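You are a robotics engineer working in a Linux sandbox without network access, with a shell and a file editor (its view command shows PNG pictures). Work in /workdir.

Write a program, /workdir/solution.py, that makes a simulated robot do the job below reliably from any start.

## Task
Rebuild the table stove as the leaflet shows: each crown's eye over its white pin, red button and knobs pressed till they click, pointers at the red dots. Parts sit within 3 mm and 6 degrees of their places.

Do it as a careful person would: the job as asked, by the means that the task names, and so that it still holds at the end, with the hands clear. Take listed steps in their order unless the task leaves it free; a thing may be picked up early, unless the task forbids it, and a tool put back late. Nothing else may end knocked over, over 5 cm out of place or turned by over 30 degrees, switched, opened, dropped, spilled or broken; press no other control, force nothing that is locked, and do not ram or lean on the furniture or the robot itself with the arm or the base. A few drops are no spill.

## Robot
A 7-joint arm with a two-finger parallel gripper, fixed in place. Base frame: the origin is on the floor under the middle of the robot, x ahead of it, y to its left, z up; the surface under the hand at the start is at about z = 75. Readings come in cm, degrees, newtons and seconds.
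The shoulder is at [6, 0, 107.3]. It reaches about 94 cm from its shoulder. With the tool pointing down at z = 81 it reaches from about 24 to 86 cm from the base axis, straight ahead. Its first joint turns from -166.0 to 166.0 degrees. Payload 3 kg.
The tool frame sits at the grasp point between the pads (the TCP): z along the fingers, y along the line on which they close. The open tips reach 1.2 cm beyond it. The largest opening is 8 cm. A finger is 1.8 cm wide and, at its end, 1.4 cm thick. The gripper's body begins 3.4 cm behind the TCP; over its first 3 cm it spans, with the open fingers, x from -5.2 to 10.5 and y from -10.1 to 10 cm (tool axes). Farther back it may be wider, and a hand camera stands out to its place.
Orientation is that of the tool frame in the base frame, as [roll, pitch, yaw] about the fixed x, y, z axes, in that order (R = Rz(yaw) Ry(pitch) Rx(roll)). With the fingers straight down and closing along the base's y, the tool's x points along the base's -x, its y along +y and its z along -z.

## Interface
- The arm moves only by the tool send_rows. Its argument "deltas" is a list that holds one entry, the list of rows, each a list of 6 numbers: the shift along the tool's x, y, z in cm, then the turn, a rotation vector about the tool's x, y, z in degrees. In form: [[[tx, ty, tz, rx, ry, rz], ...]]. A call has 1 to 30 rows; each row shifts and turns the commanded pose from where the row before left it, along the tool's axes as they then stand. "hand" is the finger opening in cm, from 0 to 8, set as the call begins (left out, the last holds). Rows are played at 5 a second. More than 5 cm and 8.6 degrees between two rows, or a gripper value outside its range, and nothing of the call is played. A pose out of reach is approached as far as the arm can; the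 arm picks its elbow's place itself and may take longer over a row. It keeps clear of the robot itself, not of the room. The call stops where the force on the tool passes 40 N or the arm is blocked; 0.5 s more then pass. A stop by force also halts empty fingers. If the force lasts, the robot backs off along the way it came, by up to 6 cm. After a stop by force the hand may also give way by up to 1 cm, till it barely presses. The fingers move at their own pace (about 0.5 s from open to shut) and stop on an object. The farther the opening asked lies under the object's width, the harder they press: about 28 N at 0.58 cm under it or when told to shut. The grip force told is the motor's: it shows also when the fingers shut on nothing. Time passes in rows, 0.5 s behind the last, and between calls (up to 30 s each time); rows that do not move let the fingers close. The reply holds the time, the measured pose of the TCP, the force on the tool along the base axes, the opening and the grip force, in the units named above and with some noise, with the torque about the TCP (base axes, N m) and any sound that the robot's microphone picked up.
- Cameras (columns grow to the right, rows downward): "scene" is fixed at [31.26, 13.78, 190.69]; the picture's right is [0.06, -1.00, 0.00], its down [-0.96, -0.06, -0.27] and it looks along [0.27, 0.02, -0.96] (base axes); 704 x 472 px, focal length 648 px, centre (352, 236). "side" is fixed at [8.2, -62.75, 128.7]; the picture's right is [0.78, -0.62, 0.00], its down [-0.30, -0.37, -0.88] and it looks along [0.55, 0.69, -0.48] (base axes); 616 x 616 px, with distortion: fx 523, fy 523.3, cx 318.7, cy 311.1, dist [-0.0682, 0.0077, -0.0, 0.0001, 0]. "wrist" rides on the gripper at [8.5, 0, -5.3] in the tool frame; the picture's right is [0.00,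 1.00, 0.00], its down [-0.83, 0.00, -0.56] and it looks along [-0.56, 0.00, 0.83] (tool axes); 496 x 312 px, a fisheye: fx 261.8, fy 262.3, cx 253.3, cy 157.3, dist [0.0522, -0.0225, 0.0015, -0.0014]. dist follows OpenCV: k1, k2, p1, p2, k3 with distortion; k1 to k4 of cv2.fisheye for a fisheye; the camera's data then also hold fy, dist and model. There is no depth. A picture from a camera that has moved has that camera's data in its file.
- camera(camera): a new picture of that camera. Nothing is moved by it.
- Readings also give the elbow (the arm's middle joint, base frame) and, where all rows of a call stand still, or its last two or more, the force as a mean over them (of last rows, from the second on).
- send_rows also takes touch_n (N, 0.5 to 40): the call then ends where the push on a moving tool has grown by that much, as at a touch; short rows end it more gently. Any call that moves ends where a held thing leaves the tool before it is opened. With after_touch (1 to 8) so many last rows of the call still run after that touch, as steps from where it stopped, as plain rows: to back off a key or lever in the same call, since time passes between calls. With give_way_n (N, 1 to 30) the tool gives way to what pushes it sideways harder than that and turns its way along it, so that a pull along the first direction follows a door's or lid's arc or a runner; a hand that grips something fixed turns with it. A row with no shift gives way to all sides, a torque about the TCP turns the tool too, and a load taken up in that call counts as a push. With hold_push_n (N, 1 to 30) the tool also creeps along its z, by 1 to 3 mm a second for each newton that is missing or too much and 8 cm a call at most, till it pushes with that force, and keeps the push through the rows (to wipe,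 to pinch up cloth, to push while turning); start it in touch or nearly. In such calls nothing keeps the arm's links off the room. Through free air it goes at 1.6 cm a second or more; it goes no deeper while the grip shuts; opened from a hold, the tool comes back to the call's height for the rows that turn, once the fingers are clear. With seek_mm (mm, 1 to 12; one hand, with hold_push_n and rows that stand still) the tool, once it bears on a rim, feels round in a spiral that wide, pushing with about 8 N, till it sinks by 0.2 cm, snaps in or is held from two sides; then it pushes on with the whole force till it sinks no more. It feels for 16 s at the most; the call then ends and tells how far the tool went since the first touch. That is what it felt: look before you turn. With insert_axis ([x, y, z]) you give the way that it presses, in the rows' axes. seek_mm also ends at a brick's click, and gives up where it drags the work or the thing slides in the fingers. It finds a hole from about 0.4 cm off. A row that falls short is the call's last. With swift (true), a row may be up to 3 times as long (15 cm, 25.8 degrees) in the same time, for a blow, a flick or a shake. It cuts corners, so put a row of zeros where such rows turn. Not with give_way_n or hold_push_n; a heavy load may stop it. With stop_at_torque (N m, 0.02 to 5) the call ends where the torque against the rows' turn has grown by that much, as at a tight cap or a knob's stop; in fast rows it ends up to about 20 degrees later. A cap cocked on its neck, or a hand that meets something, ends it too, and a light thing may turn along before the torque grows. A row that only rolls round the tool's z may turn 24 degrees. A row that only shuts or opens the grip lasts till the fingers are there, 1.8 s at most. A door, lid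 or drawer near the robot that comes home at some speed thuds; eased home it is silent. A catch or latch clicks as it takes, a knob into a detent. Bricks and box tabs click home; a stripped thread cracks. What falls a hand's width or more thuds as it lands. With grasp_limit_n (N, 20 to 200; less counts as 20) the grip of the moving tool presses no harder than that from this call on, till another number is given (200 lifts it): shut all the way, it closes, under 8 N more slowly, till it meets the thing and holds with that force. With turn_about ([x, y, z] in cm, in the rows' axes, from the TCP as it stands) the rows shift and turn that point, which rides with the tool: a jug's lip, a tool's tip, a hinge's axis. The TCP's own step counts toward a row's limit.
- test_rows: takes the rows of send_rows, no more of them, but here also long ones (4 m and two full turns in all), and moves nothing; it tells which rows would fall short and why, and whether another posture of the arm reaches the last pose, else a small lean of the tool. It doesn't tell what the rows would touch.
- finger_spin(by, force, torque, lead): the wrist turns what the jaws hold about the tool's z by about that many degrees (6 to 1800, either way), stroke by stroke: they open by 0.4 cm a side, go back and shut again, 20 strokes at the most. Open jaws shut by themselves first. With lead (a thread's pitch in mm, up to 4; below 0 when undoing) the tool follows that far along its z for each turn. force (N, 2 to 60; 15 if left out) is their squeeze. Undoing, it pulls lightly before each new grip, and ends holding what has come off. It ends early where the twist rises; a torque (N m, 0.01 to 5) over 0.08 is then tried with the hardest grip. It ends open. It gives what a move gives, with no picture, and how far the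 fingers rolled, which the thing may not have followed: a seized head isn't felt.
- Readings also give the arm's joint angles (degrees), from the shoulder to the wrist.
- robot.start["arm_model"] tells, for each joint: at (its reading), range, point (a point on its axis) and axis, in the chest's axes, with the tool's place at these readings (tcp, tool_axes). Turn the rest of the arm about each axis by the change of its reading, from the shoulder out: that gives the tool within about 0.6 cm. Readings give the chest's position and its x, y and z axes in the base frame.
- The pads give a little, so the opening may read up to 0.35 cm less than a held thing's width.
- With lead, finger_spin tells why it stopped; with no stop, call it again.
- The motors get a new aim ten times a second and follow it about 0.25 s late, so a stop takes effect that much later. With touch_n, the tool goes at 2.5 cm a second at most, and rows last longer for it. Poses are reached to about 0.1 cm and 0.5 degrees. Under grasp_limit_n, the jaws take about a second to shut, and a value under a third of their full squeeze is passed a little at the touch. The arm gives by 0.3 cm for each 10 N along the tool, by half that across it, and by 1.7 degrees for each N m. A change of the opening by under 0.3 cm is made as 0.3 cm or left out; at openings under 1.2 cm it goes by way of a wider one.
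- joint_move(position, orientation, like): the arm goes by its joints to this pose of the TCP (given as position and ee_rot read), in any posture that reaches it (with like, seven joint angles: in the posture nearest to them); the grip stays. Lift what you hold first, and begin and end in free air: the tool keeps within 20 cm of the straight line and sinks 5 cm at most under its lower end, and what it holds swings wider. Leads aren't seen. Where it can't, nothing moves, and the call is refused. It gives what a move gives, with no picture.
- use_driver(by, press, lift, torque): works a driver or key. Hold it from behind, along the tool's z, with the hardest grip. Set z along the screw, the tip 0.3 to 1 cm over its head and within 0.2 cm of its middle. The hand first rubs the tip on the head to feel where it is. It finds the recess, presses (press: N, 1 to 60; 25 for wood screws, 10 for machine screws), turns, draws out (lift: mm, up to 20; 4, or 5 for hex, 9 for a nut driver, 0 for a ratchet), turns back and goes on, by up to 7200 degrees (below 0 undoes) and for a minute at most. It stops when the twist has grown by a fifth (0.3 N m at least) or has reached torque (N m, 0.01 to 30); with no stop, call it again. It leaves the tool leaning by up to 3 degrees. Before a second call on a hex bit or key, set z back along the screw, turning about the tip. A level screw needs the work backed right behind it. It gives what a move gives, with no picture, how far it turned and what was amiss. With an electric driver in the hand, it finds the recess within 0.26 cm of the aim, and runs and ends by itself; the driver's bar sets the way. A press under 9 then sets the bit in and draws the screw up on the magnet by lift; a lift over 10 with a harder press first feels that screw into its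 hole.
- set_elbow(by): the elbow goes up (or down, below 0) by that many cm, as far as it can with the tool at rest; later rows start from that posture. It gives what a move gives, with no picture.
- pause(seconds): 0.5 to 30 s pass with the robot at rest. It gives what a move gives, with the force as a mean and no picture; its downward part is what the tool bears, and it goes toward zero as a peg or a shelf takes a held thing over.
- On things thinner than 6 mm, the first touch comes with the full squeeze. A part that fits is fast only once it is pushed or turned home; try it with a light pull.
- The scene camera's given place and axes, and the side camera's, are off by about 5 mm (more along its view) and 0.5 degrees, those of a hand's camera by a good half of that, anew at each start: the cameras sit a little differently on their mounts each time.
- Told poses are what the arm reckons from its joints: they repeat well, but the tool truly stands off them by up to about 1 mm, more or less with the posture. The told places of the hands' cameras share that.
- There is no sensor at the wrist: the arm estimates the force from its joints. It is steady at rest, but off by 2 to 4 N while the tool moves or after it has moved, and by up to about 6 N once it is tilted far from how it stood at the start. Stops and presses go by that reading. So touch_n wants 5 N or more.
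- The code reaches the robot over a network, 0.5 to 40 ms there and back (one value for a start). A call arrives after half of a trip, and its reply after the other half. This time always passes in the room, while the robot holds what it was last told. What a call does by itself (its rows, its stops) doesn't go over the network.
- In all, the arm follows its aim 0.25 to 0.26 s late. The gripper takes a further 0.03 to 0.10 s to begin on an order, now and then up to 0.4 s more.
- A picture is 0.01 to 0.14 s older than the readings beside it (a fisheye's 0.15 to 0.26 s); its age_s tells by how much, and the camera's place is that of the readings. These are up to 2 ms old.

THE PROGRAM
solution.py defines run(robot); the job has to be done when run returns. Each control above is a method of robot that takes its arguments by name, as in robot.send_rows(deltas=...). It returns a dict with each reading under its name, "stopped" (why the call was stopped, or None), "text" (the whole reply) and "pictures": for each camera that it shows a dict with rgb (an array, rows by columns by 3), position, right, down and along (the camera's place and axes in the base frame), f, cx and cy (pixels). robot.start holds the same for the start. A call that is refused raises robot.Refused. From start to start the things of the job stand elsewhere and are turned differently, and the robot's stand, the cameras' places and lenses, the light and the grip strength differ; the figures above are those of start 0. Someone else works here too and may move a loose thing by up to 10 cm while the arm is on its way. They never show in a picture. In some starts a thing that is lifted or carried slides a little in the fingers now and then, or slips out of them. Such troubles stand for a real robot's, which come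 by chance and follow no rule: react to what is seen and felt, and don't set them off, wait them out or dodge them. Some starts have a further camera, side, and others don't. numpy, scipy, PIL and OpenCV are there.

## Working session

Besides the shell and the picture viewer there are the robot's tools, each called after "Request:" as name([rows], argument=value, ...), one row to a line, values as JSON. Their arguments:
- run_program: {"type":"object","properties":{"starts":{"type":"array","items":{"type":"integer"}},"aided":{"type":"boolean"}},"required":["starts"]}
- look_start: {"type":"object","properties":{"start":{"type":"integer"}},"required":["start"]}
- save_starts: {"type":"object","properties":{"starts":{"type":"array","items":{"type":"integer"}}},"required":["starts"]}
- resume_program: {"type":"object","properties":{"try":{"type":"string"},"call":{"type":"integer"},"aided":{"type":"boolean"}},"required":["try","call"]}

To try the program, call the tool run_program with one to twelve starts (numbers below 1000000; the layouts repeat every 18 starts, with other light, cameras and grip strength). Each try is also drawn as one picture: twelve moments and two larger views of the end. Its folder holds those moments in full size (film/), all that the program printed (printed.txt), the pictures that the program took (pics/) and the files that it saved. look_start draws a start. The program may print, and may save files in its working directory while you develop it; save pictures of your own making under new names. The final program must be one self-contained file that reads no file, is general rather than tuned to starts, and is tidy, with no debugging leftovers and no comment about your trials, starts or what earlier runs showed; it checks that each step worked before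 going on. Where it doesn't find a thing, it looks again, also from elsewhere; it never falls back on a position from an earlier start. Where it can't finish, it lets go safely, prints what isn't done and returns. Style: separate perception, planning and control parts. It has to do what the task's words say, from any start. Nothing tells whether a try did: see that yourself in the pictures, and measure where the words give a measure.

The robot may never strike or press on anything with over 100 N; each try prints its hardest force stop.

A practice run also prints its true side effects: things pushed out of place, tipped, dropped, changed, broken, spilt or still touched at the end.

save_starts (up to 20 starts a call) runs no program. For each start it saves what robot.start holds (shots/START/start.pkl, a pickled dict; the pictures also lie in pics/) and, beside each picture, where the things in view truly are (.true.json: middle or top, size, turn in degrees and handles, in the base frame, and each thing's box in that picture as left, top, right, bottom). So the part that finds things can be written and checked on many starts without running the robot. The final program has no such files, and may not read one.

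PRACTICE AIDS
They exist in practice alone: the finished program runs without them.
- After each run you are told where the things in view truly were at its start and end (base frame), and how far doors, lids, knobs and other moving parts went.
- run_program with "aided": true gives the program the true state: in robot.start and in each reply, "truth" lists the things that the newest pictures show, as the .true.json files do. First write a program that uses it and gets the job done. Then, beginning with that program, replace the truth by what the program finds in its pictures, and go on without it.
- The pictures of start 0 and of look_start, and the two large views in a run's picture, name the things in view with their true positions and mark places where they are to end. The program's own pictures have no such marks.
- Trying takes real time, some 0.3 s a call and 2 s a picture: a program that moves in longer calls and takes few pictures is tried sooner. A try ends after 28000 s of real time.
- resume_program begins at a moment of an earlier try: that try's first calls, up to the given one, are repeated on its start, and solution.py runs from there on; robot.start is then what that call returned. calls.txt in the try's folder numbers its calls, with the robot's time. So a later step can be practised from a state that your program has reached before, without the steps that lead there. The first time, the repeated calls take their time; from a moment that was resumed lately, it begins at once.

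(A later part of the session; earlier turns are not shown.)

```bash
cd /workdir; sed -n 1,330p src/d_perception.py
```

```text
# ============================================================================
# Perception: what is known of the workplace, and finding its things
# ============================================================================

BOUNDS = np.array([(-58, -43), (58, 32)])  # the corners of the table's usable top, in the board's frame
FAINT, CREDIBLE, CONVINCING = 0.23, 0.42, 0.56
ON_SEAT = leeway(0.3, 0.3, 0.15, 2, 2, 4)
BUTTON_TOP = pose(2 * BUTTON.middle)
CLOTH_CELL = 0.5


class Part:
    """A part of the stove: its seat in the stove's frame and where it was last seen."""

    def __init__(self, name, kind, seat):
        self.name, self.kind, self.seat = name, kind, seat
        self.pose, self.seated, self.clicked, self.on_cloth = None, False, False, False

    @property
    def middle(self):
        return carry(self.pose, self.kind.middle)

    def overlaps(self, kind, point):
        """Whether this part is where the middle of a part of that kind is seen."""
        return (self.pose is not None and self.kind.wide == kind.wide and (self.kind is kind or not self.seated)
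                and np.linalg.norm((self.middle - point)[:2]) < min(kind.radius, 4) + 0.5)


class Tangle:
    """A cloth caught on a pan support: where the two were found and where the support can be anchored."""

    def __init__(self, home, origin, anchor):
        self.home, self.origin, self.anchor = home, origin, anchor
        self.cloth, self.pulls, self.returns = home, 0, 0


class Workplace:
    def __init__(self):
        self.stove = self.board = self.leaflet = None
        self.parts = [Part(*step) for step in LEAFLET_STEPS]
        self.reserved = np.empty((0, 3))  # points on which nothing is to be set down

    def move_stove(self, T):
        for part in self.parts:
            if part.seated:
                part.pose = T @ inverse(self.stove) @ part.pose
        self.stove = T

    def note(self, part, T):
        """Put a part down as seen at T, where no other loose part can be."""
        for other in self.parts:
            if not other.seated and other.overlaps(part.kind, carry(T, part.kind.middle)):
                other.pose = None
        part.pose = T

    def ground(self, points):
        """Height of the surface under each point: the table, the board or the stove's top."""
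        on_board, on_stove = (carry(inverse(T), points) for T in (self.board, self.stove))
        level = TABLE_LEVEL + BOARD_HEIGHT * (np.abs(on_board[..., :2]) < BOARD_HALF).all(-1)
        top = points[..., 2] - on_stove[..., 2] / self.stove[2, 2]
        return np.where((np.abs(on_stove[..., :2]) < STOVE_HALF).all(-1), top, level)

    def on_stove(self, point):
        return self.ground(point) > TABLE_LEVEL + 2 * BOARD_HEIGHT

    def pile_height(self, point, radius):
        """How high the fittings and the seated parts stand over the ground around a point."""
        points = np.vstack([carry(T, cloud_of(model, 0.35)) for model, T in self.fixed_bodies()[1:]])
        near = np.linalg.norm(points[:, :2] - point[:2], axis=1) < radius
        return (points[near, 2] - self.ground(point)).max(initial=0.0)

    def admits(self, kind, T):
        """From 0 to 1: whether a part can be at this pose without sticking in something."""
        points = carry(T, kind.cloud[::3])
        depth = -min(model.distance(carry(inverse(B), points), 0.1).min()
                     for model, B in [(TABLE_MIDDLE, self.board), (BOARD, self.board), *self.fixed_bodies()])
        return np.interp(depth, (0.35, 1.2), (1.0, 0.3))

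    def flat_on_ground(self, T):
        """The pose nearest to T that stands flat on the surface under it."""
        slope = self.stove if self.on_stove(T[:3, 3]) else np.eye(4)
        return pose((*T[:2, 3], self.ground(T[:3, 3])), slope[:3, :3]) @ turn("z", yaw_of(inverse(slope) @ T))

    def onto_ground(self, view, pixel, height):
        """Where the line of sight through a pixel first comes to `height` over the ground."""
        levels = np.arange(TABLE_LEVEL + 9, TABLE_LEVEL - 0.2, -0.1) + height
        ray = view.at_level(pixel, levels[:, None])
        return ray[np.argmax(levels <= self.ground(ray) + height)]

    def part_bodies(self, *without):
        """The (model, pose) of each part whose place is known."""
        return [(p.kind.model, p.pose) for p in self.parts if p not in without and p.pose is not None]

    def seated_bodies(self, without=None):
        return [(p.kind.model, p.pose) for p in self.parts if p is not without and p.seated]

    def seated_solids(self):
        """The solids of the seated parts, in the stove's frame."""
        return [solid.moved(p.seat) for p in self.parts if p.seated for solid in p.kind.model.solids]

    def fixed_bodies(self, without=None):
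        return [(STOVE_BODY, self.stove), (FITTINGS, self.stove), *self.seated_bodies(without)]

    def bodies(self, *without):
        return [(STOVE_BODY, self.stove), (FITTINGS, self.stove), *self.part_bodies(*without)]

    def neighbours(self, part):
        """The loose parts close to a part, the nearest first."""
        apart = {p: gap(p.pose, part.pose)[0] - p.kind.radius - part.kind.radius
                 for p in self.parts if p is not part and p.pose is not None and not p.seated}
        return sorted((p for p in apart if apart[p] < 9), key=apart.get)

    def in_the_way(self, part):
        """The parts that have to come off the stove before this one goes on, the topmost first."""
        later = self.parts[self.parts.index(part) + 1:]
        return [p for p in later[::-1] if (np.allclose(p.seat[:2, 3], part.seat[:2, 3]) if p.seated else
                                           p.pose is not None and self.on_stove(p.middle))]

    def lid_of(self, part):
        kind = {LARGE_CROWN: LARGE_LID, SMALL_CROWN: SMALL_LID}.get(part.kind)
        return next((p for p in self.parts if p.kind is kind), None)

    def spots(self, spacing):
        """A grid of points over the table."""
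        xs, ys = (low + (high - low) * spread(high - low, spacing) for low, high in BOUNDS.T)
        return carry(self.board, [(x, y, 0) for x in xs for y in ys])

    def on_table(self, point, margin=0.0):
        place = carry(inverse(self.board), point)[:2]
        return bool((place > BOUNDS[0] - margin).all() and (place < BOUNDS[1] + margin).all())

    def take_stock(self, view):
        """Find the loose parts in a picture of the whole table; the clearest sighting of a thing names it."""
        loose = [p for p in self.parts if not p.seated]
        kinds = list(dict.fromkeys(p.kind for p in loose))
        for part in loose:
            part.pose = None
        seen = [(found, kind) for kind in kinds for found in sightings(kind, view, self)]
        for found, kind in sorted(seen, key=lambda entry: -entry[0].score):
            free = [p for p in loose if p.kind is kind and p.pose is None]
            point = carry(found.pose, kind.middle)
            if free and found.score > FAINT and not any(p.overlaps(kind, point) for p in self.parts):
                free[0].pose = found.pose
        for a, b in itertools.combinations(loose, 2):
            if a.kind is b.kind and a.pose is not None and b.pose is not None:
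                if (a.middle - b.middle) @ (self.stove @ (a.seat - b.seat))[:3, 3] < 0:
                    a.pose, b.pose = b.pose, a.pose

    def candidates(self, part, view):
        """Points in a picture that are worth a close look when a part is missing, the best first."""
        kind, others = part.kind, [p for p in self.parts if p.seated or p.kind is not part.kind]
        rated = [(f.score, carry(f.pose, kind.middle)) for f in sightings(kind, view, self, 8) if f.score > FAINT]
        known = [(FITTINGS, self.stove), *((p.kind.model, p.pose) for p in others if p.pose is not None)]
        rated += [(CONVINCING, point) for point in patches(kind, view, self, known)]
        points = [point for _, point in sorted(rated, key=lambda entry: -entry[0])
                  if not any(p.overlaps(kind, point) and p.kind is kind for p in others)]
        mates = [p for p in self.parts if p.kind is kind and p is not part]
        return sorted(distinct(points, 2.0), key=lambda point: any(p.overlaps(kind, point) for p in mates))


def distinct(points, apart):
    kept = []
    for point in points:
        if all(np.linalg.norm(point - other) > apart for other in kept):
            kept.append(point)
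    return kept


# ---- the stove, the board and the leaflet ---------------------------------------

def find_stove(view, seated=()):
    """Search a whole picture for the stove with the solids of its seated parts."""
    middle = view.at_level(view.centre, TABLE_LEVEL + BOARD_HEIGHT + STOVE_HEIGHT)
    guesses = [pose(middle) @ turn("z", yaw) for yaw in range(0, 360, 6)]
    span = 0.4 * np.linalg.norm(middle - view.eye)
    sketch, fittings = (Model([*model.solids, *seated]) for model in (STOVE_SKETCH, FITTINGS))
    rough = best_fits(sketch, guesses, [view], span, leeway(3, 3, 2, 2, 2, 10), 4, reaches=COARSE)[0]
    return fit(fittings, rough.pose, [view], leeway(1, 1, 1, 2, 2, 3))


def find_board(view, stove):
    """The board near the stove; its y axis points away from the robot."""
    view = view.behind([(STOVE_BODY, stove)])
    guesses = [shift(*stove[:2, 3], TABLE_LEVEL + BOARD_HEIGHT) @ turn("z", yaw) for yaw in range(0, 180, 3)]
    found = best_fits(BOARD, guesses, [view], 28, leeway(3, 3, 0.01, 0.002, 0.002, 10), 4, reaches=COARSE)[0]
    facing_away = found.pose[:2, 1] @ found.pose[:2, 3] > 0
    return found if facing_away else found._replace(pose=found.pose @ turn("z", 180))


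def leaflet_stand(board):
    """The place right behind the board."""
    return board @ shift(0, BOARD_HALF[1] + 1.5, -BOARD_HEIGHT)


def find_leaflet(view, board):
    guesses = [leaflet_stand(board) @ turn("z", yaw) for yaw in range(-30, 31, 5)]
    return best_fits(LEAFLET, guesses, [view], 12, leeway(3, 3, 0.01, 0.2, 0.002, 10), 3, reaches=COARSE)[0]


def find_table_edge(views, guess):
    """The table's edge near a guess, as a frame on the edge with its y axis towards the table's middle."""
    guesses = [guess @ turn("z", yaw) for yaw in range(-10, 11, 2)]
    found = best_fits(TABLE_EDGE, guesses, views, 7, leeway(0.01, 3, 0.01, 0.002, 0.002, 5), 2, reaches=COARSE)[0]
    x, _, z = carry(inverse(found.pose), guess[:3, 3])
    return fit(TABLE_EDGE, found.pose @ shift(x, 0, z), views, leeway(0.01, 1, 0.01, 0.002, 0.002, 3))


def calibrate(views, stove):
    """Fit the stove and the wrist camera's true place on its mount to views from all round."""
    correction = np.eye(4)
    slack = np.r_[leeway(2, 2, 2, 3, 3, 3), leeway(0.2, 0.2, 0.2, 0.3, 0.3, 0.3)]
    for reach in (7, 6, 5, 4, 3, 2.5, 2, 2, 1.5):
        normal, pull = np.diag(slack ** -2.0), np.r_[np.zeros(6), -untwist(correction) / slack[6:] ** 2]
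        for view in views:
            view.place(view.told @ correction)
            outline = Outline(FITTINGS, stove, view).search(stove, reach)
            misses = outline.misses(stove)
            slopes = np.c_[outline.slopes(stove, np.eye(4)), -outline.slopes(stove, inverse(stove) @ view.frame)]
            weighted = slopes.T * outline.weights(misses, reach)
            normal, pull = normal + weighted @ slopes, pull + weighted @ misses
        step = np.linalg.solve(normal, pull)
        stove, correction = stove @ twist(step[:6]), correction @ twist(step[6:])
    for view in views:
        view.place(view.told @ correction)
    return stove, correction


# ---- colour -----------------------------------------------------------------------

def hue_share(hue, points, views):
    hits = [hit for view in views for hit in hue(*view.pick(view.rgb, points[view.sees(points)]).T)]
    return np.mean(hits) if hits else 0.0


def colouring(kind, T, views):
    """From 0 to 1: how well a part at this pose shows its colour."""
    return min(1.0, 2 * hue_share(kind.hue, carry(T, kind.cloud[::1 + len(kind.cloud) // 250]), views))


def isolation(kind, T, view):
    """From 0 to 1: a bright part stands out from its surroundings, unlike a patch of cloth."""
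    if kind.hue is is_neutral:
        return 1.0
    halo = carry(T, kind.middle) + tube(kind.radius + 1.2, kind.radius + 2.5, 0, 0.1).skin(1.2)
    return (1 - hue_share(kind.hue, halo, [view])) ** 3


def silhouette(bodies, view):
    """The pixels that the bodies cover."""
    mask = np.zeros(view.rgb.shape[:2], np.uint8)
    for model, T in bodies:
        pixels = view.project(carry(T, cloud_of(model, 0.35)))
        columns, rows = np.round(pixels[view.contains(pixels, 0)]).astype(int).T
        mask[rows, columns] = 1
    return cv2.dilate(mask, view.brush(0.8)) > 0


def in_the_open(point, view, workplace):
    return workplace.on_table(point) and view.behind([(LEAFLET, workplace.leaflet)]).sees(point[None])[0]


def patches(kind, view, workplace, known):
    """Points where a picture shows a patch of a small part's colour and size that no known body explains."""
    if kind.wide:
        return []
    mask = kind.hue(*view.rgb.transpose(2, 0, 1)) & ~silhouette(known, view)
    if kind.hue is is_neutral:
        grey = view.rgb.mean(2).astype(np.uint8)
        mask &= grey < 0.72 * cv2.medianBlur(grey, min(len(view.brush(12)), 255))
    mask = cv2.morphologyEx(mask.astype(np.uint8), cv2.MORPH_OPEN, view.brush(0.9))
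    _, _, stats, centres = cv2.connectedComponentsWithStats(mask)
    points = []
    for area, centre in zip(stats[1:, cv2.CC_STAT_AREA], centres[1:]):
        point = workplace.onto_ground(view, centre, kind.middle[2])
        if (0.25 < area * view.pixel_size(point) ** 2 / (np.pi * kind.radius ** 2) < 2.5
                and in_the_open(point, view, workplace) and isolation(kind, pose(point), view) > 0.4):
            points.append(point)
    return points


def find_cloth(view, workplace, point, within):
    """The points covered by the cloth nearest to a point: a large patch, vivid but not of the wood's hue."""
    xs, ys = (np.arange(low, high + 4 * (k == 1), CLOTH_CELL) for k, (low, high) in enumerate(BOUNDS.T))
    grid = carry(workplace.board, np.stack(np.broadcast_arrays(xs, ys[:, None], 0.5), axis=-1))
    view = view.behind([(LEAFLET, workplace.leaflet), *workplace.bodies()])
    colours = sample(cv2.GaussianBlur(view.rgb / 255, (0, 0), 1.2), view.project(grid))
    hue, saturation, value = cv2.split(cv2.cvtColor(colours, cv2.COLOR_RGB2HSV))
    vivid = (saturation > 0.25) & (value > 0.15) & view.sees(grid.reshape(-1, 3)).reshape(hue.shape)
    if not vivid.any():
        return None
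    off_wood = np.abs(wrap(hue - np.median(hue[vivid])))
    share = cv2.GaussianBlur(np.float32(vivid & (off_wood > 7) & (off_wood < 70)), (0, 0), 1 / CLOTH_CELL)
    count, labels = cv2.connectedComponents(np.uint8(share > 0.35))
    found = [grid[labels == k] for k in range(1, count) if (labels == k).sum() * CLOTH_CELL ** 2 > 35]
    nearest = min(found, key=lambda cloth: distance_to(cloth, point), default=None)
    return nearest if found and distance_to(nearest, point) < within else None


def find_heap(cloth, views, workplace):
    """A cloth's points at the heights at which two pictures agree, repeated the more the higher they lie."""
    pixels = views[0].project(cloth)
    rays = views[0].at_level(pixels, TABLE_LEVEL + np.arange(0.25, 8, 0.25)[:, None, None])
    first, second = (sample(np.log(cv2.GaussianBlur(view.rgb, (0, 0), 0.8) + 10), view.project(rays)) for view in views)
    near = np.float32(np.linalg.norm(cloth[:, None] - cloth, axis=2) < 2)
    near /= near.sum(1, keepdims=True)
    misfit = (near @ (first - second) ** 2 - (near @ (first - second)) ** 2).sum(2)
    points = rays[misfit.argmin(0), np.arange(len(cloth))]
    heights = np.maximum(points[:, 2] - workplace.ground(points), 0)
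    return np.repeat(points, np.round(2 + 2 * heights).astype(int), axis=0)


def find_snag(support, cloth):
    """The point of a support's ring at which a cloth comes nearest to its middle."""
    offsets = (cloth - support) * [1, 1, 0]
    nearest = offsets[np.argsort(np.linalg.norm(offsets, axis=1))[:40]]
    return support + SUPPORT.radius * unit(nearest.mean(0))


def distance_to(points, point):
    """The level distance from a point to the nearest of some others."""
    return np.linalg.norm((points - point)[:, :2], axis=1).min()


# ---- the parts ----------------------------------------------------------------------

def leaned(degrees, count):
    """Rotations that lean a thing by the given angle in `count` directions."""
    return [turn("z", a) @ turn("x", degrees) @ turn("z", -a) for a in np.arange(count) * 360 / count]
```

```bash
cd /workdir; sed -n 330,490p src/d_perception.py
```

```text
def levelled(T):
    """A round part's pose, turned about its own axis so that its y axis is level."""
    return T @ turn("z", math.degrees(math.atan2(T[2, 1], T[2, 0])))


def standing_guesses(kind, point, ground):
    """Upright poses at a point; wide parts may hang over an edge."""
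    around = point + kind.radius * 0.8 * np.array([T[:3, 0] for T in QUARTERS])
    level = np.median(np.r_[ground(around), ground(point)])
    leans = [np.eye(4), *leaned(6, 6), *leaned(12, 8)] if kind.wide else [np.eye(4)]
    return [shift(*point[:2], level + kind.middle[2]) @ lean @ pose(-kind.middle) for lean in leans]


def tumbled_guesses(kind, point, ground):
    """Poses at a point that lean, lie or stand on their head; wide parts only lean."""
    guesses = []
    for degrees in range(0, 41, 8) if kind.wide else range(0, 181, 18):
        for lean in leaned(degrees, max(1, round(kind.radius ** 0.5 * 15 * math.sin(math.radians(degrees))))):
            T = lean @ pose(-kind.middle)
            guesses.append(shift(*point[:2], ground(point) - carry(T, kind.cloud)[:, 2].min()) @ T)
    return guesses


def marks_seen(kind, T, views):
    """From 0 to 1: how surely the marks that show a part's turn are where T puts them."""
    return rate(kind.marks, T, [view.behind([(kind.core, T)]) for view in views], 0.5) if kind.marks else 1.0


def hole_seen(T, views):
    """How surely the button's dark hole shows at the foot of pose T, or not at its top; below 0 if the reverse."""
    circles = np.multiply.outer((0.1, 0.25, 0.55), [turn("z", angle)[:3, 0] for angle in range(0, 360, 20)])
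    total = 0.0
    for view, (end, sign) in itertools.product(views, ((T @ turn("x", 180), 1), (T @ BUTTON_TOP, -1))):
        facing = unit(view.eye - end[:3, 3]) @ end[:3, 2] - 0.25
        if facing > 0 and view.sees(carry(end, circles[2])).all():
            red = sample(view.rgb[:, :, 0], view.project(carry(end, circles)))
            darkness = 1 - np.percentile(red[:2], 15) / max(np.percentile(red[2], 25), 1.0)
            total += sign * facing * np.clip(darkness / 0.06 - 1, -1, 1)
    return total


def fit_turn(kind, T, views, slack, about, least=0.35):
    """Fit a part near T, trying every turn about its own axis; `about` stays where it is in space."""
    fits = [fit(kind.model, T, views, slack, about, least=least)]
    if not kind.marks:
        return fits[0]
    base, masked = fits[0].pose, [view.behind([(kind.core, fits[0].pose)]) for view in views]
    turns = [turn("z", yaw) for yaw in np.arange(0, kind.period, math.degrees(0.3 / kind.radius))]
    turns.sort(key=lambda R: -sum(match(kind.marks, base @ R, view, 0.25)[0].score for view in masked))
    fits += [fit(kind.model, base @ R, views, slack, inverse(R) @ about, least=least) for R in turns[:3]]
    return max(fits, key=lambda f: f.score + marks_seen(kind, f.pose, views) + 0.12 * (f is fits[0]))


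def refit(kind, T, views, slack, about):
    """Fit a known part again; its turn is only doubted where its marks should show and don't."""
    found = fit(kind.model, T, views, slack, about, least=0.2)
    masked = [view.behind([(kind.core, found.pose)]) for view in views]
    if marks_seen(kind, found.pose, views) < FAINT and share_in_sight(kind.marks, found.pose, masked) > 0.6:
        turned = fit_turn(kind, T, views, slack, about, 0.2)
        if marks_seen(kind, turned.pose, views) > CREDIBLE:
            return turned
    return found


def identify(kind, guesses, views, credit, span, slack, keep=3, stride=1):
    """Fit a part near the guesses: first its round core, then its turn; `credit` weighs each pose."""
    if kind is KNOB:
        guesses = [T @ turn("z", yaw) for T in guesses for yaw in range(0, 180, 15 if len(guesses) < 9 else 30)]
    about = pose(kind.middle)
    fits = best_fits(kind.model if kind is KNOB else kind.core, guesses, views, span, slack, stride, keep, about=about)
    if kind.marks:
        fits.sort(key=lambda f: -f.score * credit(f.pose))
        fits = [fit_turn(kind, f.pose, views, slack, about) for f in fits[:1 + keep // 4]]
    return by_score(f._replace(score=f.score * credit(f.pose)) for f in fits)[0]


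def likely_points(kind, view, workplace, count):
    """Where a picture is most like a kind of part, by its outline and its colour."""
    tile, peaks = 0.2 * view.focal[0], []
    for centre in itertools.product(*(size * spread(size, 0.9 * tile) for size in view.rgb.shape[1::-1])):
        spot = workplace.onto_ground(view, centre, 0.0)
        span = 0.55 * tile * view.pixel_size(spot)
        if workplace.on_table(spot, span):
            peaks += match(kind.core, pose(spot), view, span, peaks=8)
    rated = []
    for T, score in by_score(peaks):
        point = workplace.onto_ground(view, view.project(carry(T, kind.middle)), kind.middle[2])
        if len(rated) < 40 and in_the_open(point, view, workplace):
            rated.append((score * (0.1 + colouring(kind, T, [view])) * isolation(kind, T, view), point))
    rated += [(0.6, point) for point in patches(kind, view, workplace, [(FITTINGS, workplace.stove)])]
    return distinct([point for _, point in sorted(rated, key=lambda entry: -entry[0])], 1 + kind.radius / 2)[:count]


def sightings(kind, view, workplace, count=7):
    """Fits of a kind of part at its likeliest places in one picture, the best first."""
    slack = leeway(1, 1, 0.2, 3, 3, 8) if kind.wide else leeway(1, 1, 0.02, 0.5, 0.5, 8)
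    masked = [view.behind(workplace.fixed_bodies())]

    def credit(T):
        return colouring(kind, T, masked) * isolation(kind, T, view) * (0.7 if workplace.on_stove(T[:3, 3]) else 1)

    return by_score(identify(kind, standing_guesses(kind, point, workplace.ground), masked, credit, 0.8, slack)
                    for point in likely_points(kind, view, workplace, count))


def find_near(part, point, views, workplace):
    """Fit a loose part to close views of a point: flat on the ground if they allow it, else as it lies."""
    kind, slack = part.kind, leeway(1, 1, 0.5, 4, 4, 8)
    seat, pile = workplace.stove @ part.seat, workplace.pile_height(point, kind.radius)

    def credit(T):
        return colouring(kind, T, views) * workplace.admits(kind, T)

    def also_on_top(guesses):
        return guesses + [shift(z=pile) @ T for T in guesses if pile > 0.5]

    guesses = also_on_top(standing_guesses(kind, point, workplace.ground))
    fits = [identify(kind, guesses + ([] if part.pose is None else [part.pose]), views, credit, 2.0, slack)]
    if np.linalg.norm((seat[:3, 3] - point)[:2]) < 5:
        on_seat = fit_turn(kind, seat, views, ON_SEAT, pose(kind.middle))
        fits.append(on_seat._replace(score=on_seat.score * credit(on_seat.pose)))
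    found = by_score(fits)[0]
    flat = fit(kind.model, workplace.flat_on_ground(found.pose), views, leeway(0.5, 0.5, 0.05, 0.2, 0.2, 4))
    lies_flat = flat.score * credit(flat.pose) > 0.92 * found.score
    if lies_flat:
        found = found._replace(pose=flat.pose)
    if found.score < CONVINCING or kind is BUTTON or not (lies_flat or kind.wide):
        guesses = also_on_top(tumbled_guesses(kind, point, workplace.ground))
        tumbled = identify(kind, guesses, views, credit, 3.5, slack, 8, 2)
        if tumbled.score > max(found.score + 0.05, CREDIBLE):
            found = tumbled
    if kind is BUTTON and hole_seen(found.pose, views) < 0:
        found = fit(kind.model, found.pose @ BUTTON_TOP @ turn("x", 180), views, slack, pose(kind.middle))
        found = found._replace(score=found.score * credit(found.pose))
    return found if kind.marks else found._replace(pose=levelled(found.pose))


def find_in_hand(kind, tool, hold, view):
    """Fit a held part; `hold` is the tool's expected pose in the part's frame."""
    spin = 0.5 if kind is KNOB else 1.5  # a knob's bar lies flat against the pads
    slack = leeway(0.4, 0.1, 0.3, 4, 7, 4) if kind.wide else leeway(0.2, 0.03, 0.12, 0.7, 4, spin)

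    def slid(slides, reaches):
        return [fit(kind.model, tool @ slide @ inverse(hold), [view], slack, hold, reaches, 0.2) for slide in slides]

    slides = [np.eye(4), shift(z=0.4), shift(0.4), shift(-0.4), turn("y", 10), turn("y", -10)]
    fits = slid(slides, FINE) + slid(slides, SWEEPING)
    if kind.wide:
        fits += slid((turn(axis, angle) for axis in "xz" for angle in (-10, -5, 5, 10)), SWEEPING)
    if by_score(fits)[0].score < CONVINCING:
        fits += slid((shift(x, 0, z) @ turn("y", angle) for x in (-0.6, 0, 0.6) for z in (0, 0.6)
                      for angle in (-24, -12, 0, 12, 24)), SWEEPING if kind.wide else FINE)
    best = max(fits, key=lambda f: f.score + 0.04 * (f is fits[0]))
    return best if kind.wide else refit(kind, best.pose, [view], slack, inverse(best.pose) @ tool)
```

```bash
cd /workdir; sed -n 1,340p src/g_task.py
```

```text
# ============================================================================
# The job: look, take, carry, seat and check each part in turn
# ============================================================================

STEPS, SETBACKS = 30, 5  # how many steps a part may take, and how often the same setback may befall it
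PULLS, RETURNS = 7, 5  # how often a caught cloth is pulled at, and how often it is then moved towards its place
ENTRY = {RING: 0.5, LARGE_CROWN: 0.9, SMALL_CROWN: 0.9, LARGE_LID: 0.7, SMALL_LID: 0.7,
         SUPPORT: 0.7, KNOB: 1.4, BUTTON: 1.0}  # height over its seat at which a part begins to engage
CLICKING = (KNOB, BUTTON)
AT_A_GLANCE, ON_CLOSE_LOOK, ON_INSPECTION = (0.26, 0.28, 3.5), (0.32, 0.38, 5.0), (0.4, 0.6, 6.0)


def misplacement(part, stove):
    """How far a part is off its seat: sideways (cm), upwards at its rim (cm) and in turn (degrees)."""
    error = inverse(stove @ part.seat) @ part.pose
    height = error[2, 3] + part.kind.radius * math.sin(math.radians(min(lean_of(error), 90)))
    twisted = abs(wrap(yaw_of(error), part.kind.period)) if part.kind.period else 0.0
    return np.array([math.hypot(*carry(error, part.kind.middle)[:2]), height, twisted])


class Job:
    def __init__(self, robot):
        self.arm = Arm(robot)
        self.cameras = Cameras(robot, self.arm)
        self.place = Workplace()
        self.first_view = View(robot.start["pictures"]["scene"])
        self.held = self.grasp = self.goal = self.tangle = None
        self.shunned, self.side, self.disturbed, self.cloth_astray = [], -1, False, False

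    # ---- getting about ------------------------------------------------------

    def room(self, *without):
        return Room(self.place, self.arm.shoulder, self.held, *without)

    def travel(self, goal, load=None):
        if self.arm.elbow_drift > (75 if self.held else 48):
            self.arm.draw_in(Posture(self.arm.shoulder, self.arm.pose).bearing)
        if self.held:
            load = load_of(self.held.kind, self.grasp)
        legs = route(self.room(), self.arm.pose, self.arm.roll, goal, self.arm.width, load)
        if legs is None:
            raise Setback("there is no free way")
        for leg in legs:
            try:
                self.arm.follow(leg)
            finally:
                self.check_grip()

    def park(self):
        """Move the arm out of the scene camera's sight."""
        if self.place.board is None:
            ahead = carry(self.first_view.frame, (0, 0, 110))
            self.arm.draw_in(math.degrees(math.atan2(ahead[1], ahead[0])) + 75 * self.side)
        else:
            self.travel(drawn_in(yaw_of(self.place.board) + 90 + 65 * self.side))

    # ---- looking -------------------------------------------------------------

    def views_of(self, point, distance, tilts):
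        """Wrist pictures of a point from different sides, as far as the arm gets there."""
        self.arm.grip(8.0)
        views = []
        for tool in viewpoints(self.room(), self.cameras.mount, point, distance, tilts, self.arm.heading):
            self.travel(tool)
            views.append(self.cameras.wrist())
        return views

    def read_furniture(self, view, stove):
        """Note the stove, the board and the leaflet as a scene picture shows them."""
        board = find_board(view, stove)
        if board.score < CREDIBLE and self.place.board is None:
            raise Setback("the board is not to be seen")
        if board.score >= CREDIBLE:
            self.place.board = board.pose
        self.place.move_stove(stove)
        leaflet = find_leaflet(view, self.place.board)
        self.place.leaflet = leaflet.pose if leaflet.score > CREDIBLE else leaflet_stand(self.place.board)

    def get_bearings(self):
        """Find the stove, then calibrate both cameras on it."""
        view = self.first_view
        for _ in range(4):
            try:
                stove = find_stove(view)
                if stove.score < CREDIBLE:
                    raise Setback("the stove is not to be seen")
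                self.read_furniture(view, stove.pose)
                self.calibrate_wrist_camera()
                self.calibrate_scene_camera()
                return
            except Setback as setback:
                print(f"Looking again: {setback}.")
                self.park()
                self.side = -self.side
                view = self.cameras.view("scene")
        raise Setback("the stove was not found")

    def calibrate_wrist_camera(self):
        views = self.views_of(self.place.stove[:3, 3], 25, (0, -20, 20, 0, 20, -20))
        if len(views) < 3:
            raise Setback("the stove is out of reach")
        rough = best_fits(FITTINGS, [self.place.stove], views, 3.0, leeway(1, 1, 1, 2, 2, 3), 2, reaches=COARSE)[0]
        stove, correction = calibrate(views, rough.pose)
        if min(rate(FITTINGS, stove, [view]) for view in views) < CREDIBLE:
            raise Setback("the stove is not where it was seen")
        self.cameras.corrections["wrist"] = correction
        self.place.move_stove(stove)

    def calibrate_scene_camera(self):
        self.park()
        view, stove = self.cameras.view("scene"), self.place.stove
        seen = best_fits(FITTINGS, [stove], [view], 2.5, leeway(2, 2, 1.5, 0.01, 0.01, 1))[0]
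        if seen.score < CREDIBLE:
            raise Setback("the stove is not where it was seen")
        view.place(stove @ inverse(seen.pose) @ view.frame)
        self.cameras.corrections["scene"] = inverse(view.told) @ view.frame
        self.read_furniture(view, stove)
        self.place.take_stock(view)

    def survey(self):
        """Look over the whole table again; returns the picture."""
        self.park()
        view = self.cameras.view("scene")
        masked = [view.behind(self.place.seated_bodies())]
        if fit(FITTINGS, self.place.stove, masked, leeway(0.1, 0.1, 0.1, 0.1, 0.1, 0.2), least=0.2).score < CONVINCING:
            self.find_moved_stove(view)
        self.read_furniture(view, self.place.stove)
        self.place.take_stock(view)
        return view

    def find_moved_stove(self, view):
        self.place.move_stove(find_stove(view, self.place.seated_solids()).pose)
        if not self.track_stove(self.views_of(self.place.stove[:3, 3], 30, (0, 0))):
            raise Setback("the stove is not to be seen")

    def track_stove(self, views, about=np.eye(4)):
        """Measure the stove anew, most exactly around a place on it; False if it isn't there."""
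        if not views:
            return False
        views = [view.behind(self.place.part_bodies()) for view in views]
        slack = leeway(0.15, 0.15, *((0.1, 0.15, 0.15) if len(views) > 1 else (0.01, 0.02, 0.02)), 0.3)
        found = fit(FITTINGS, self.place.stove, views, slack, about, least=0.1)
        if found.score < CONVINCING:
            found = by_score([found, *best_fits(FITTINGS, [self.place.stove], views, 2.0, leeway(1, 1, 0.4, 2, 2, 3),
                                                about=about, reaches=COARSE, least=0.1)])[0]
        if found.score >= CREDIBLE:
            self.place.move_stove(found.pose)
        return found.score >= CREDIBLE

    def track_board(self, views, point):
        """Measure the board anew, most exactly around a point."""
        views = [view.behind(self.place.bodies()) for view in views]
        found = fit(BOARD, self.place.board, views, leeway(0.1, 0.1, 0.002, 0.002, 0.002, 0.1),
                    pose(carry(inverse(self.place.board), point)), least=0.05)
        if found.score > CONVINCING:
            self.place.board = found.pose

    def examine(self, part, point):
        """Look closely at a point, from further sides if it is in doubt how the part lies; True if it is there."""
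        kind, views = part.kind, []
        for tilts in ((0, 0), (-12, -12, -12)):
            views += self.views_of(point, 17 + kind.radius, tilts)
            if not views:
                return False
            self.track_board(views, point)
            masked = [view.behind(self.place.fixed_bodies(part)) for view in views]
            found = find_near(part, point, masked, self.place)
            middle = carry(found.pose, kind.middle)
            if (found.score < CREDIBLE or np.linalg.norm(middle - point) > 7
                    or any(p.seated and p.kind is kind and p.overlaps(kind, middle) for p in self.place.parts)):
                return False
            self.place.note(part, found.pose)
            if (hole_seen(found.pose, masked) if kind is BUTTON else marks_seen(kind, found.pose, masked)) > CREDIBLE:
                break
            point = middle
        part.on_cloth = kind is SUPPORT and any(
            find_cloth(view, self.place, part.middle, kind.radius + 0.3) is not None for view in views)
        return True

    def search_views(self):
        """Pictures that between them show the whole table: from either side, then with the wrist camera."""
        yield self.survey()
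        self.side = -self.side
        yield self.survey()
        for spot in sorted(self.place.spots(27), key=lambda point: np.linalg.norm(point - self.place.stove[:3, 3])):
            yield from self.views_of(spot, 38, (0,))

    def locate(self, part):
        """Find a loose part: where it was last seen, else wherever a picture suggests; True if found."""
        if part.pose is not None and self.examine(part, part.middle):
            return True
        part.pose, tried = None, []
        for view in self.search_views():
            fresh = distinct([*tried, *self.place.candidates(part, view)], 2.0)[len(tried):]
            for point in fresh[:2]:
                tried.append(point)
                if self.examine(part, point):
                    return True
        part.pose = None
        return self.examine(part, carry(self.place.stove @ part.seat, part.kind.middle))

    # ---- taking and holding ----------------------------------------------------

    def approach(self, part, plan):
        """Bring the hand over a part and look once more; False if it lies otherwise than planned."""
        grasp, source = plan
        self.arm.grip(grasp.opening)
        self.travel(backed_off(source @ grasp.take, 4.0))
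        view = self.cameras.wrist().behind(self.place.fixed_bodies(part))
        found = refit(part.kind, source, [view], leeway(0.12, 0.12, 0.05, 0.4, 0.4, 0.6), grasp.take)
        if found.score < (FAINT + CREDIBLE) / 2:
            raise Setback("it is no longer where it was")
        part.pose = found.pose
        return gap(found.pose, source)[1] < 6

    def take(self, part, targets=None, least=0.1, barred=()):
        """Pick up a part so that it can be brought to one of its targets; False if there is no way."""
        for _ in range(3):
            plan = plan_grasp(self.room(part), part, targets, [*self.shunned, *barred], least)
            if plan is None:
                return False
            if self.approach(part, plan):
                self.close_on(part, plan.grasp)
                self.lift(4.5)
                return True
        raise Setback("it is not clear how it lies")

    def close_on(self, part, grasp):
        goal = part.pose @ grasp.take
        self.arm.settle(backed_off(goal, 2.4))
        for _ in range(2):
            way = goal[:3, 3] - self.arm.pose[:3, 3]
            if np.linalg.norm(way) > 0.25:
                self.arm.feel(way, 0.25, TOUCH_FORCE + 1)
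        if gap(self.arm.pose, goal)[0] > 0.35:
            self.shunned.append(goal)
            raise Setback("the hand met something on its way down")
        self.arm.grip(0.0)
        if self.arm.empty or abs(self.arm.width - grasp.width) > (0.8 if part.kind.wide else 0.4):
            raise Setback("the fingers did not close on it")
        self.held, self.grasp, self.shunned = part, grasp, []

    def lift(self, height):
        part = self.held
        stopped = self.arm.feel(height * (part.pose[:3, 2] if lean_of(part.pose) < 5 else UP), 0.5, 2 * TOUCH_FORCE)
        self.check_grip()
        if stopped:
            self.release()
            raise Setback("it does not come away")
        part.clicked = False

    def check_grip(self):
        """Notice a part that has left the fingers; it is first looked for under the hand."""
        if self.held and (self.arm.empty or self.arm.width < self.grasp.width - 0.9):
            self.held.pose = self.place.flat_on_ground(self.arm.pose @ inverse(self.grasp.hold))
            self.held, self.disturbed = None, True
            raise Setback("it slipped out of the fingers")

    def look_at_hand(self):
        """Measure how the part sits in the fingers; returns the picture."""
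        view = self.cameras.wrist()
        self.check_grip()
        found = find_in_hand(self.held.kind, self.arm.pose, self.grasp.hold, view)
        if found.score < FAINT:
            raise Setback("it does not sit in the fingers as it should")
        self.held.pose = found.pose
        self.grasp = self.grasp._replace(hold=inverse(found.pose) @ self.arm.pose)
        return view

    def release(self):
        """Open the fingers where they are and draw them clear."""
        self.held.pose, self.held = self.arm.pose @ inverse(self.grasp.hold), None
        self.arm.grip(release_opening(self.grasp))
        self.arm.follow(straight(self.arm.pose, backed_off(self.arm.pose, 5.5), 1.2))

    def lower_to(self, resting):
        """Carry the held part over a pose, lower it till it touches and let it go."""
        self.travel(shift(z=3.0) @ resting @ self.grasp.hold)
        idle = self.arm.rest()
        self.arm.feel(-UP * 3.2, 0.2)
        self.check_grip()
        self.arm.ease(-UP, idle)
        self.release()

    def set_down(self):
        """Stand the held part on a free spot."""
        part, room = self.held, self.room()
        part.pose = self.arm.pose @ inverse(self.grasp.hold)
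        resting = plan_set_down(room, part.kind, self.grasp, free_spots(self.place, room, part)[:16:4])
        if resting is None:
            raise Setback("there is no place to set it down")
        self.lower_to(resting)
        part.pose = self.place.flat_on_ground(part.pose)

    def let_go(self):
        """Get back to an empty, open hand above the work."""
        try:
            self.check_grip()
            if self.held:
                self.disturbed = True
                self.arm.play(straight(self.arm.pose, shift(z=2.5) @ self.arm.pose, 1.0))
                self.set_down()
        except Setback as setback:
            print(f"While setting it down: {setback}.")
        if self.held:
            self.arm.feel(-UP * (self.arm.pose[2, 3] - TABLE_LEVEL), 0.4)
            self.held.pose, self.held = self.arm.pose @ inverse(self.grasp.hold), None
        self.arm.grip(min(8.0, max(self.arm.opening, self.arm.width + 1.0, 1.3)))
        if self.arm.pose[2, 3] < TABLE_LEVEL + 25:
            self.arm.play(straight(self.arm.pose, backed_off(self.arm.pose, 4.0), 1.2))

    # ---- seating ---------------------------------------------------------------

    def seats(self, part):
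        return twins(part.kind, self.place.stove @ part.seat)

    def over_seat(self, part, height):
        """The tool's pose that holds the part at a height over its seat."""
        twin = nearest_twin(part.kind, self.place.stove @ part.seat, self.goal)
        if not part.kind.period:
            twin = twin @ turn("z", yaw_of(inverse(twin) @ self.goal))
        return twin @ shift(z=height) @ self.grasp.hold

    def bring_to_seat(self, part):
        """Carry the held part over its seat; a support stays higher, as it may have sagged on the way."""
        _, self.goal = plan_release(self.room(), part.kind, self.seats(part), self.grasp)
        if self.goal is None:
            raise Setback("it can't be seated as it is held")
        self.travel(self.over_seat(part, ENTRY[part.kind] + (6.5 if part.kind is SUPPORT else 2.5)))

    def line_up(self, part):
        """Hold the part just over its seat, judging both in the same picture."""
        height = ENTRY[part.kind] + 0.7
        for _ in range(6):
            planned = self.grasp.hold
            if not self.track_stove([self.look_at_hand()], part.seat):
                raise Setback("the stove is not where it was seen")
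            distance, angle = gap(self.arm.pose, self.over_seat(part, height))
            if distance < 0.3 and angle < 2:
                return
```

```bash
cd /workdir; sed -n 340,660p src/g_task.py; cat dev/t106.py
```

```text
                return
            if gap(planned, self.grasp.hold)[1] > 8 and not can_hold(self.room(), part.kind, [self.goal], [self.grasp]):
                self.bring_to_seat(part)
            else:
                self.arm.settle(self.over_seat(part, height), DESCENT_SHIFT)

    def insert(self, part):
        """Lower the part into its seat by touch; True if it went home."""
        self.arm.settle(self.over_seat(part, ENTRY[part.kind] + 0.3))
        down, home = -self.place.stove[:3, 2], self.over_seat(part, 0.0)[:3, 3]
        idle, self.arm.clicks = self.arm.rest(), 0

        def way_left():
            return (home - self.arm.pose[:3, 3]) @ down

        for force in (TOUCH_FORCE, TOUCH_FORCE + 1):
            if way_left() > 0.2:
                self.arm.feel(down * (way_left() + 0.2), 0.1, force)
        self.check_grip()
        if way_left() > 0.4 and not part.kind.wide:
            self.arm.seek(down)
            self.check_grip()
        done = way_left() < (0.33 if part.kind.wide else 0.4)
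        if done and part.kind in CLICKING:
            self.arm.press_until_click(down, idle)
            done = part.clicked = self.arm.clicks > 0
        self.arm.ease(down, idle)
        return done

    def seat(self, part):
        self.look_at_hand()
        self.bring_to_seat(part)
        for _ in range(4):
            self.line_up(part)
            if self.insert(part):
                self.release()
                return
            self.arm.feel(self.place.stove[:3, 2], 0.4, 2 * TOUCH_FORCE)
            self.arm.settle(self.over_seat(part, ENTRY[part.kind] + 0.7), DESCENT_SHIFT)
        raise Setback("it does not go into its seat")

    # ---- checking ----------------------------------------------------------------

    def sits_well(self, part, views, limits):
        """Judge from pictures whether a part is on its seat, its marks included."""
        kind, views = part.kind, [view.behind(self.place.bodies(part)) for view in views]
        found = fit_turn(kind, self.place.stove @ part.seat, views, ON_SEAT, pose(kind.middle), 0.15)
        if found.score < CREDIBLE or marks_seen(kind, found.pose, views) < FAINT:
            return False
        part.pose = found.pose
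        return bool((misplacement(part, self.place.stove) < limits).all())

    def passes_close_look(self, part, limits):
        middle = carry(self.place.stove @ part.seat, part.kind.middle)
        views = self.views_of(middle, 17 + part.kind.radius, (0, 0, 0))
        return self.track_stove(views, part.seat) and self.sits_well(part, views, limits)

    def is_home(self, part):
        """Whether a part that counts as loose is on its seat after all, as when it fell onto it."""
        near = (misplacement(part, self.place.stove) < 2 * np.array(ON_CLOSE_LOOK)).all()
        return near and (part.clicked or part.kind not in CLICKING) and self.passes_close_look(part, ON_CLOSE_LOOK)

    def verify(self, part):
        """Check the seating from where the hand is and, in doubt, from more sides."""
        self.arm.grip(8.0)
        views = [self.cameras.wrist()]
        return (self.track_stove(views, part.seat) and self.sits_well(part, views, AT_A_GLANCE)
                or self.passes_close_look(part, ON_CLOSE_LOOK))

    def inspect(self):
        """Look the stove over; a part that no longer sits right counts as loose again."""
        for _ in range(2):
            views = self.views_of(self.place.stove[:3, 3], 28, (0, 0, 0))
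            if self.track_stove(views):
                break
            self.survey()
        else:
            raise Setback("the stove is not to be seen")
        for part in reversed(self.place.parts):
            if part.seated and share_in_sight(part.kind.model, part.pose,
                                              [view.behind(self.place.bodies(part)) for view in views]) > 0.3:
                part.seated = self.sits_well(part, views, ON_INSPECTION) or self.passes_close_look(part, ON_INSPECTION)
        self.disturbed = False

    # ---- a cloth that clings to a pan support --------------------------------------

    def look_at_cloth(self, point):
        """The points covered by the cloth near a point, from a picture that has it in the middle."""
        cloth = None
        for tilt in (12, 0, 24):
            for view in self.views_of(point, 48, (tilt,)):
                cloth = find_cloth(view, self.place, point, 35)
            if cloth is not None:
                if np.linalg.norm(cloth.mean(0) - point) < 7:
                    break
                point = cloth.mean(0)
        if cloth is None:
            raise Setback("the cloth is not to be seen")
        return cloth

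    def gauge_heap(self, cloth):
        """Points spread through the bulk of the cloth just looked at, from two pictures side by side."""
        views = [self.cameras.wrist()]
        self.travel(min((self.arm.pose @ shift(y=y) for y in (-12, 12)),
                        key=lambda tool: Posture(self.arm.shoulder, tool).reach))
        return find_heap(cloth, [*views, self.cameras.wrist()], self.place)

    def find_anchor(self, home):
        """Measure the table's front edge; returns the pose of a support that is hooked on it."""
        guess = place_at_edge(self.room(), home)
        views = self.views_of(guess[:3, 3], 25, (0, 0))
        if not views or (edge := find_table_edge(views, guess)).score < CONVINCING:
            raise Setback("the table's edge is not to be seen")
        return hooked_on(edge.pose)

    def clear_lane(self, part):
        self.place.reserved = lane = lane_between(self.place, self.tangle.anchor[:3, 3], self.tangle.home)
        for other in self.place.parts:
            if (other is not part and not other.seated and other.pose is not None
                    and distance_to(lane, other.middle) < other.kind.radius + 1 and self.locate(other)):
                self.move_aside(other)

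    def drag(self, part, cloth, goal, swing):
        """Move a support with its cloth to a pose, or as far as one grasp allows, turning it by about `swing`."""
        way, covered = part.pose[:3, 3] - goal[:3, 3], grasps_under(cloth, part.pose)
        for share, spare in [(0, 0), *itertools.product((0.25, 0.45, 0.65), (0, -45, 45, -90, 90))]:
            stop = self.place.flat_on_ground(pose(share * way) @ goal) if share else goal

            def targets(source, stop=stop, spare=spare):
                return [nearest_twin(SUPPORT, stop, turn("z", swing) @ source) @ turn("z", spare)]

            if self.take(part, targets, barred=covered):
                self.look_at_hand()
                self.lower_to(*targets(part.pose))
                return
        raise Setback("no grasp is in reach")

    def untangle(self, part):
        """The next step in freeing a support: hook it on the table's edge, or pull the cloth off it there."""
        cloth = self.look_at_cloth(part.middle)
        if self.tangle is None:
            home = self.gauge_heap(cloth).mean(0)
            self.tangle = Tangle(home, part.pose, self.find_anchor(home))
        tangle, snag = self.tangle, find_snag(part.middle, cloth)
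        swing = swing_to_trail(tangle.anchor, part.middle, snag)
        if tangle.pulls == PULLS:
            self.drag(part, cloth, tangle.origin, swing)
            raise Impasse(f"a cloth is caught fast on the {part.name}")
        self.clear_lane(part)
        hooked = nearest_twin(SUPPORT, tangle.anchor, part.pose)
        aside, inwards, _ = carry(inverse(tangle.anchor), part.pose[:3, 3])
        if abs(aside) < 4 and abs(inwards) < 1.5 and gap(part.pose, hooked)[1] < 15 and abs(swing) < 55:
            self.pinch_cloth(plan_pinch(self.room(part), part.middle, snag, cloth))
            self.pull_cloth(plan_pull(self.room(part), part.middle, snag, self.arm.pose[:3, 3]))
        else:
            self.drag(part, cloth, tangle.anchor, swing)

    def pinch_cloth(self, tool):
        if tool is None:
            raise Setback("the cloth is out of reach")
        self.arm.grip(7.0)
        self.travel(shift(z=5) @ tool)
        self.arm.feel(-UP * 7.5, 0.3, TOUCH_FORCE + 1)
        self.arm.pinch_up()
        if self.arm.empty:
            raise Setback("the fingers did not close on the cloth")

    def drop_cloth(self):
        self.tangle.cloth = self.arm.pose[:3, 3]
        self.arm.grip(5.0)
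        self.arm.rise_to(self.arm.pose[2, 3] + 8)

    def pull_cloth(self, pull):
        """Wind the pinched cloth round the fingers, pull it slowly through the waypoints and unwind it."""
        arm = self.arm
        if len(pull) < 3:
            raise Setback("there is no room to pull the cloth")
        self.tangle.pulls += 1
        arm.play(straight(arm.pose, pose(pull[0][:3, 3], arm.pose[:3, :3]), 1.0))
        unwound = arm.roll
        arm.play(sweep(arm.shoulder, arm.pose, arm.roll, pull[0]))
        arm.tug(through(pull, 0.2), len(through(pull[:6], 0.2)))
        arm.play([shift(z=2 * s) @ arm.pose @ turn("z", s * (unwound - arm.roll)) for s in np.linspace(0, 1, 30)])
        self.drop_cloth()

    def put_cloth_back(self, part):
        """The next step in bringing the freed cloth home: in the fingers, or with the support as a rake."""
        tangle = self.tangle
        self.place.reserved = cloth = self.look_at_cloth(tangle.cloth)
        heap = self.gauge_heap(cloth)
        middle = tangle.cloth = heap.mean(0)
        stray = distance_to(middle[None], tangle.home)
        if stray < 3.2 or tangle.returns == RETURNS:
            self.tangle, self.disturbed = None, True
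            self.cloth_astray |= bool(stray > 5)
            return
        tangle.returns += 1
        room = self.room()
        pinch, goal = plan_cloth_pickup(room, heap), plan_cloth_release(room, middle, tangle.home)
        in_reach = pinch is not None and goal is not None
        if not (in_reach and gap(pinch, goal)[0] > 8) and self.rake(part, rake_stroke(self.place, heap, tangle.home)):
            return
        if in_reach:
            self.pinch_cloth(pinch)
            self.travel(goal, HANGING_CLOTH)
            self.drop_cloth()
        else:
            tangle.returns = RETURNS

    def rake(self, part, stroke):
        """Take the support along as much of a stroke as the arm reaches; False if that is too little."""
        if not (can_hold(self.room(part), SUPPORT, twins(SUPPORT, stroke[0]), GRASPS[SUPPORT]) and any(
                self.take(part, lambda _, end=end: twins(SUPPORT, end)) for end in stroke[:len(stroke) // 2:-2])):
            return False
        self.look_at_hand()
        if tools := plan_stroke(self.room(), stroke, self.grasp):
            self.travel(tools[0])
            self.arm.play(tools, touch_n=2 * TOUCH_FORCE)
            self.arm.follow(through([self.arm.pose, shift(z=3) @ self.arm.pose, shift(z=3) @ tools[0]], 1.2))
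            self.check_grip()
        self.set_down()
        return True

    # ---- the leaflet's steps -----------------------------------------------------

    def move_aside(self, part, least=0.1):
        """Stand a part upright on a free spot; False if there is no way to take it."""
        if not self.take(part, least=least):
            return False
        self.set_down()
        return True

    def make_room(self, part):
        """For a part that can't be seated from where it lies: move it, or else what hems it in."""
        if self.move_aside(part):
            return
        for other in self.place.neighbours(part):
            if plan_grasp(self.room(part, other), part, shunned=self.shunned):
                if self.locate(other) and self.move_aside(other):
                    return
        self.shunned = []
        if not self.move_aside(part, least=-0.3):
            raise Setback("no grasp is in reach")

    def uncover(self, part):
        """For a crown that is not to be seen: move its lid aside if that stands raised; True if it did."""
        lid = self.place.lid_of(part)
        if lid is None or not self.locate(lid) or lid.pose[2, 3] < self.place.ground(lid.middle) + 0.8:
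            return False
        self.place.reserved = lid.middle[None]
        return self.move_aside(lid)

    def advance(self, part):
        """Seat a part, or do what has to be done first."""
        found = self.locate(part)
        part.seated = found and self.is_home(part)
        if self.disturbed:
            self.inspect()
        if part is not self.next_part():
            return
        for other in self.place.in_the_way(part):
            other.seated = False
            if self.locate(other) and self.place.on_stove(other.middle):
                self.make_room(other)
                return
        if not found:
            if not self.uncover(part):
                raise Setback("it is not to be seen")
        elif part.on_cloth:
            self.untangle(part)
        elif self.tangle and part.kind is SUPPORT:
            self.put_cloth_back(part)
        elif self.take(part, lambda _: self.seats(part)):
            self.seat(part)
            part.seated = self.verify(part)
            if not part.seated:
                self.disturbed = True
                raise Setback("it does not sit right")
        else:
            self.make_room(part)

    def next_part(self):
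        return next((part for part in self.place.parts if not part.seated), None)

    def rebuild(self):
        self.get_bearings()
        steps, setbacks = collections.Counter(), collections.Counter()
        while max(steps.values(), default=0) < STEPS and max(setbacks.values(), default=0) < SETBACKS:
            part = self.next_part()
            steps[part] += 1
            try:
                if part is None:
                    self.inspect()
                    if self.next_part() is None:
                        return
                else:
                    self.advance(part)
            except Setback as setback:
                print(f"The {part.name if part else 'last look'}: {setback}.")
                setbacks[part, str(setback)] += 1
                self.let_go()
        raise Impasse("too many attempts have failed")

    def undone(self):
        undone = [f"the {part.name} is not on its seat" for part in self.place.parts if not part.seated]
        return undone + (["a cloth is not back in its place"] if self.tangle or self.cloth_astray else [])


def run(robot):
    job = Job(robot)
    try:
        job.rebuild()
        job.park()
    except (Setback, Impasse, robot.Refused) as setback:
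        print(f"Stopped: {setback}.")
        job.let_go()
    undone = job.undone()
    print(f"Not done: {'; '.join(undone)}." if undone else "The stove is rebuilt.")
exec(open('dev/lib.py').read())
r=Rec('066_start151'); w=place_at(r,423); p=w.parts[6]
views=[r.view(i).behind(w.fixed_bodies(p)) for i in (420,423)]
pt=p.middle
f=find_near(p,pt,views,w); print(f.score,P(f.pose),U(f.pose),colouring(SUPPORT,f.pose,views),w.admits(SUPPORT,f.pose),rate(SUPPORT.model,f.pose,views))
slack=leeway(1,1,0.5,4,4,8)
for g in standing_guesses(SUPPORT,pt,w.ground)+[p.pose]:
    ms=[match(SUPPORT.core,g,v,2.0)[0] for v in views]; T=pose(triangulate(ms,views),g[:3,:3])
    c=fit(SUPPORT.core,T,views,slack,pose(SUPPORT.middle)); h=fit_turn(SUPPORT,c.pose,views,slack,pose(SUPPORT.middle))
    print(U(g),round(sum(m.score for m in ms),2),U(T),round(c.score,2),U(c.pose),round(h.score,2),P(h.pose))
grid([draw(v,[(SUPPORT.model,f.pose)],pt,260,sc=3) for v in views],2)
```

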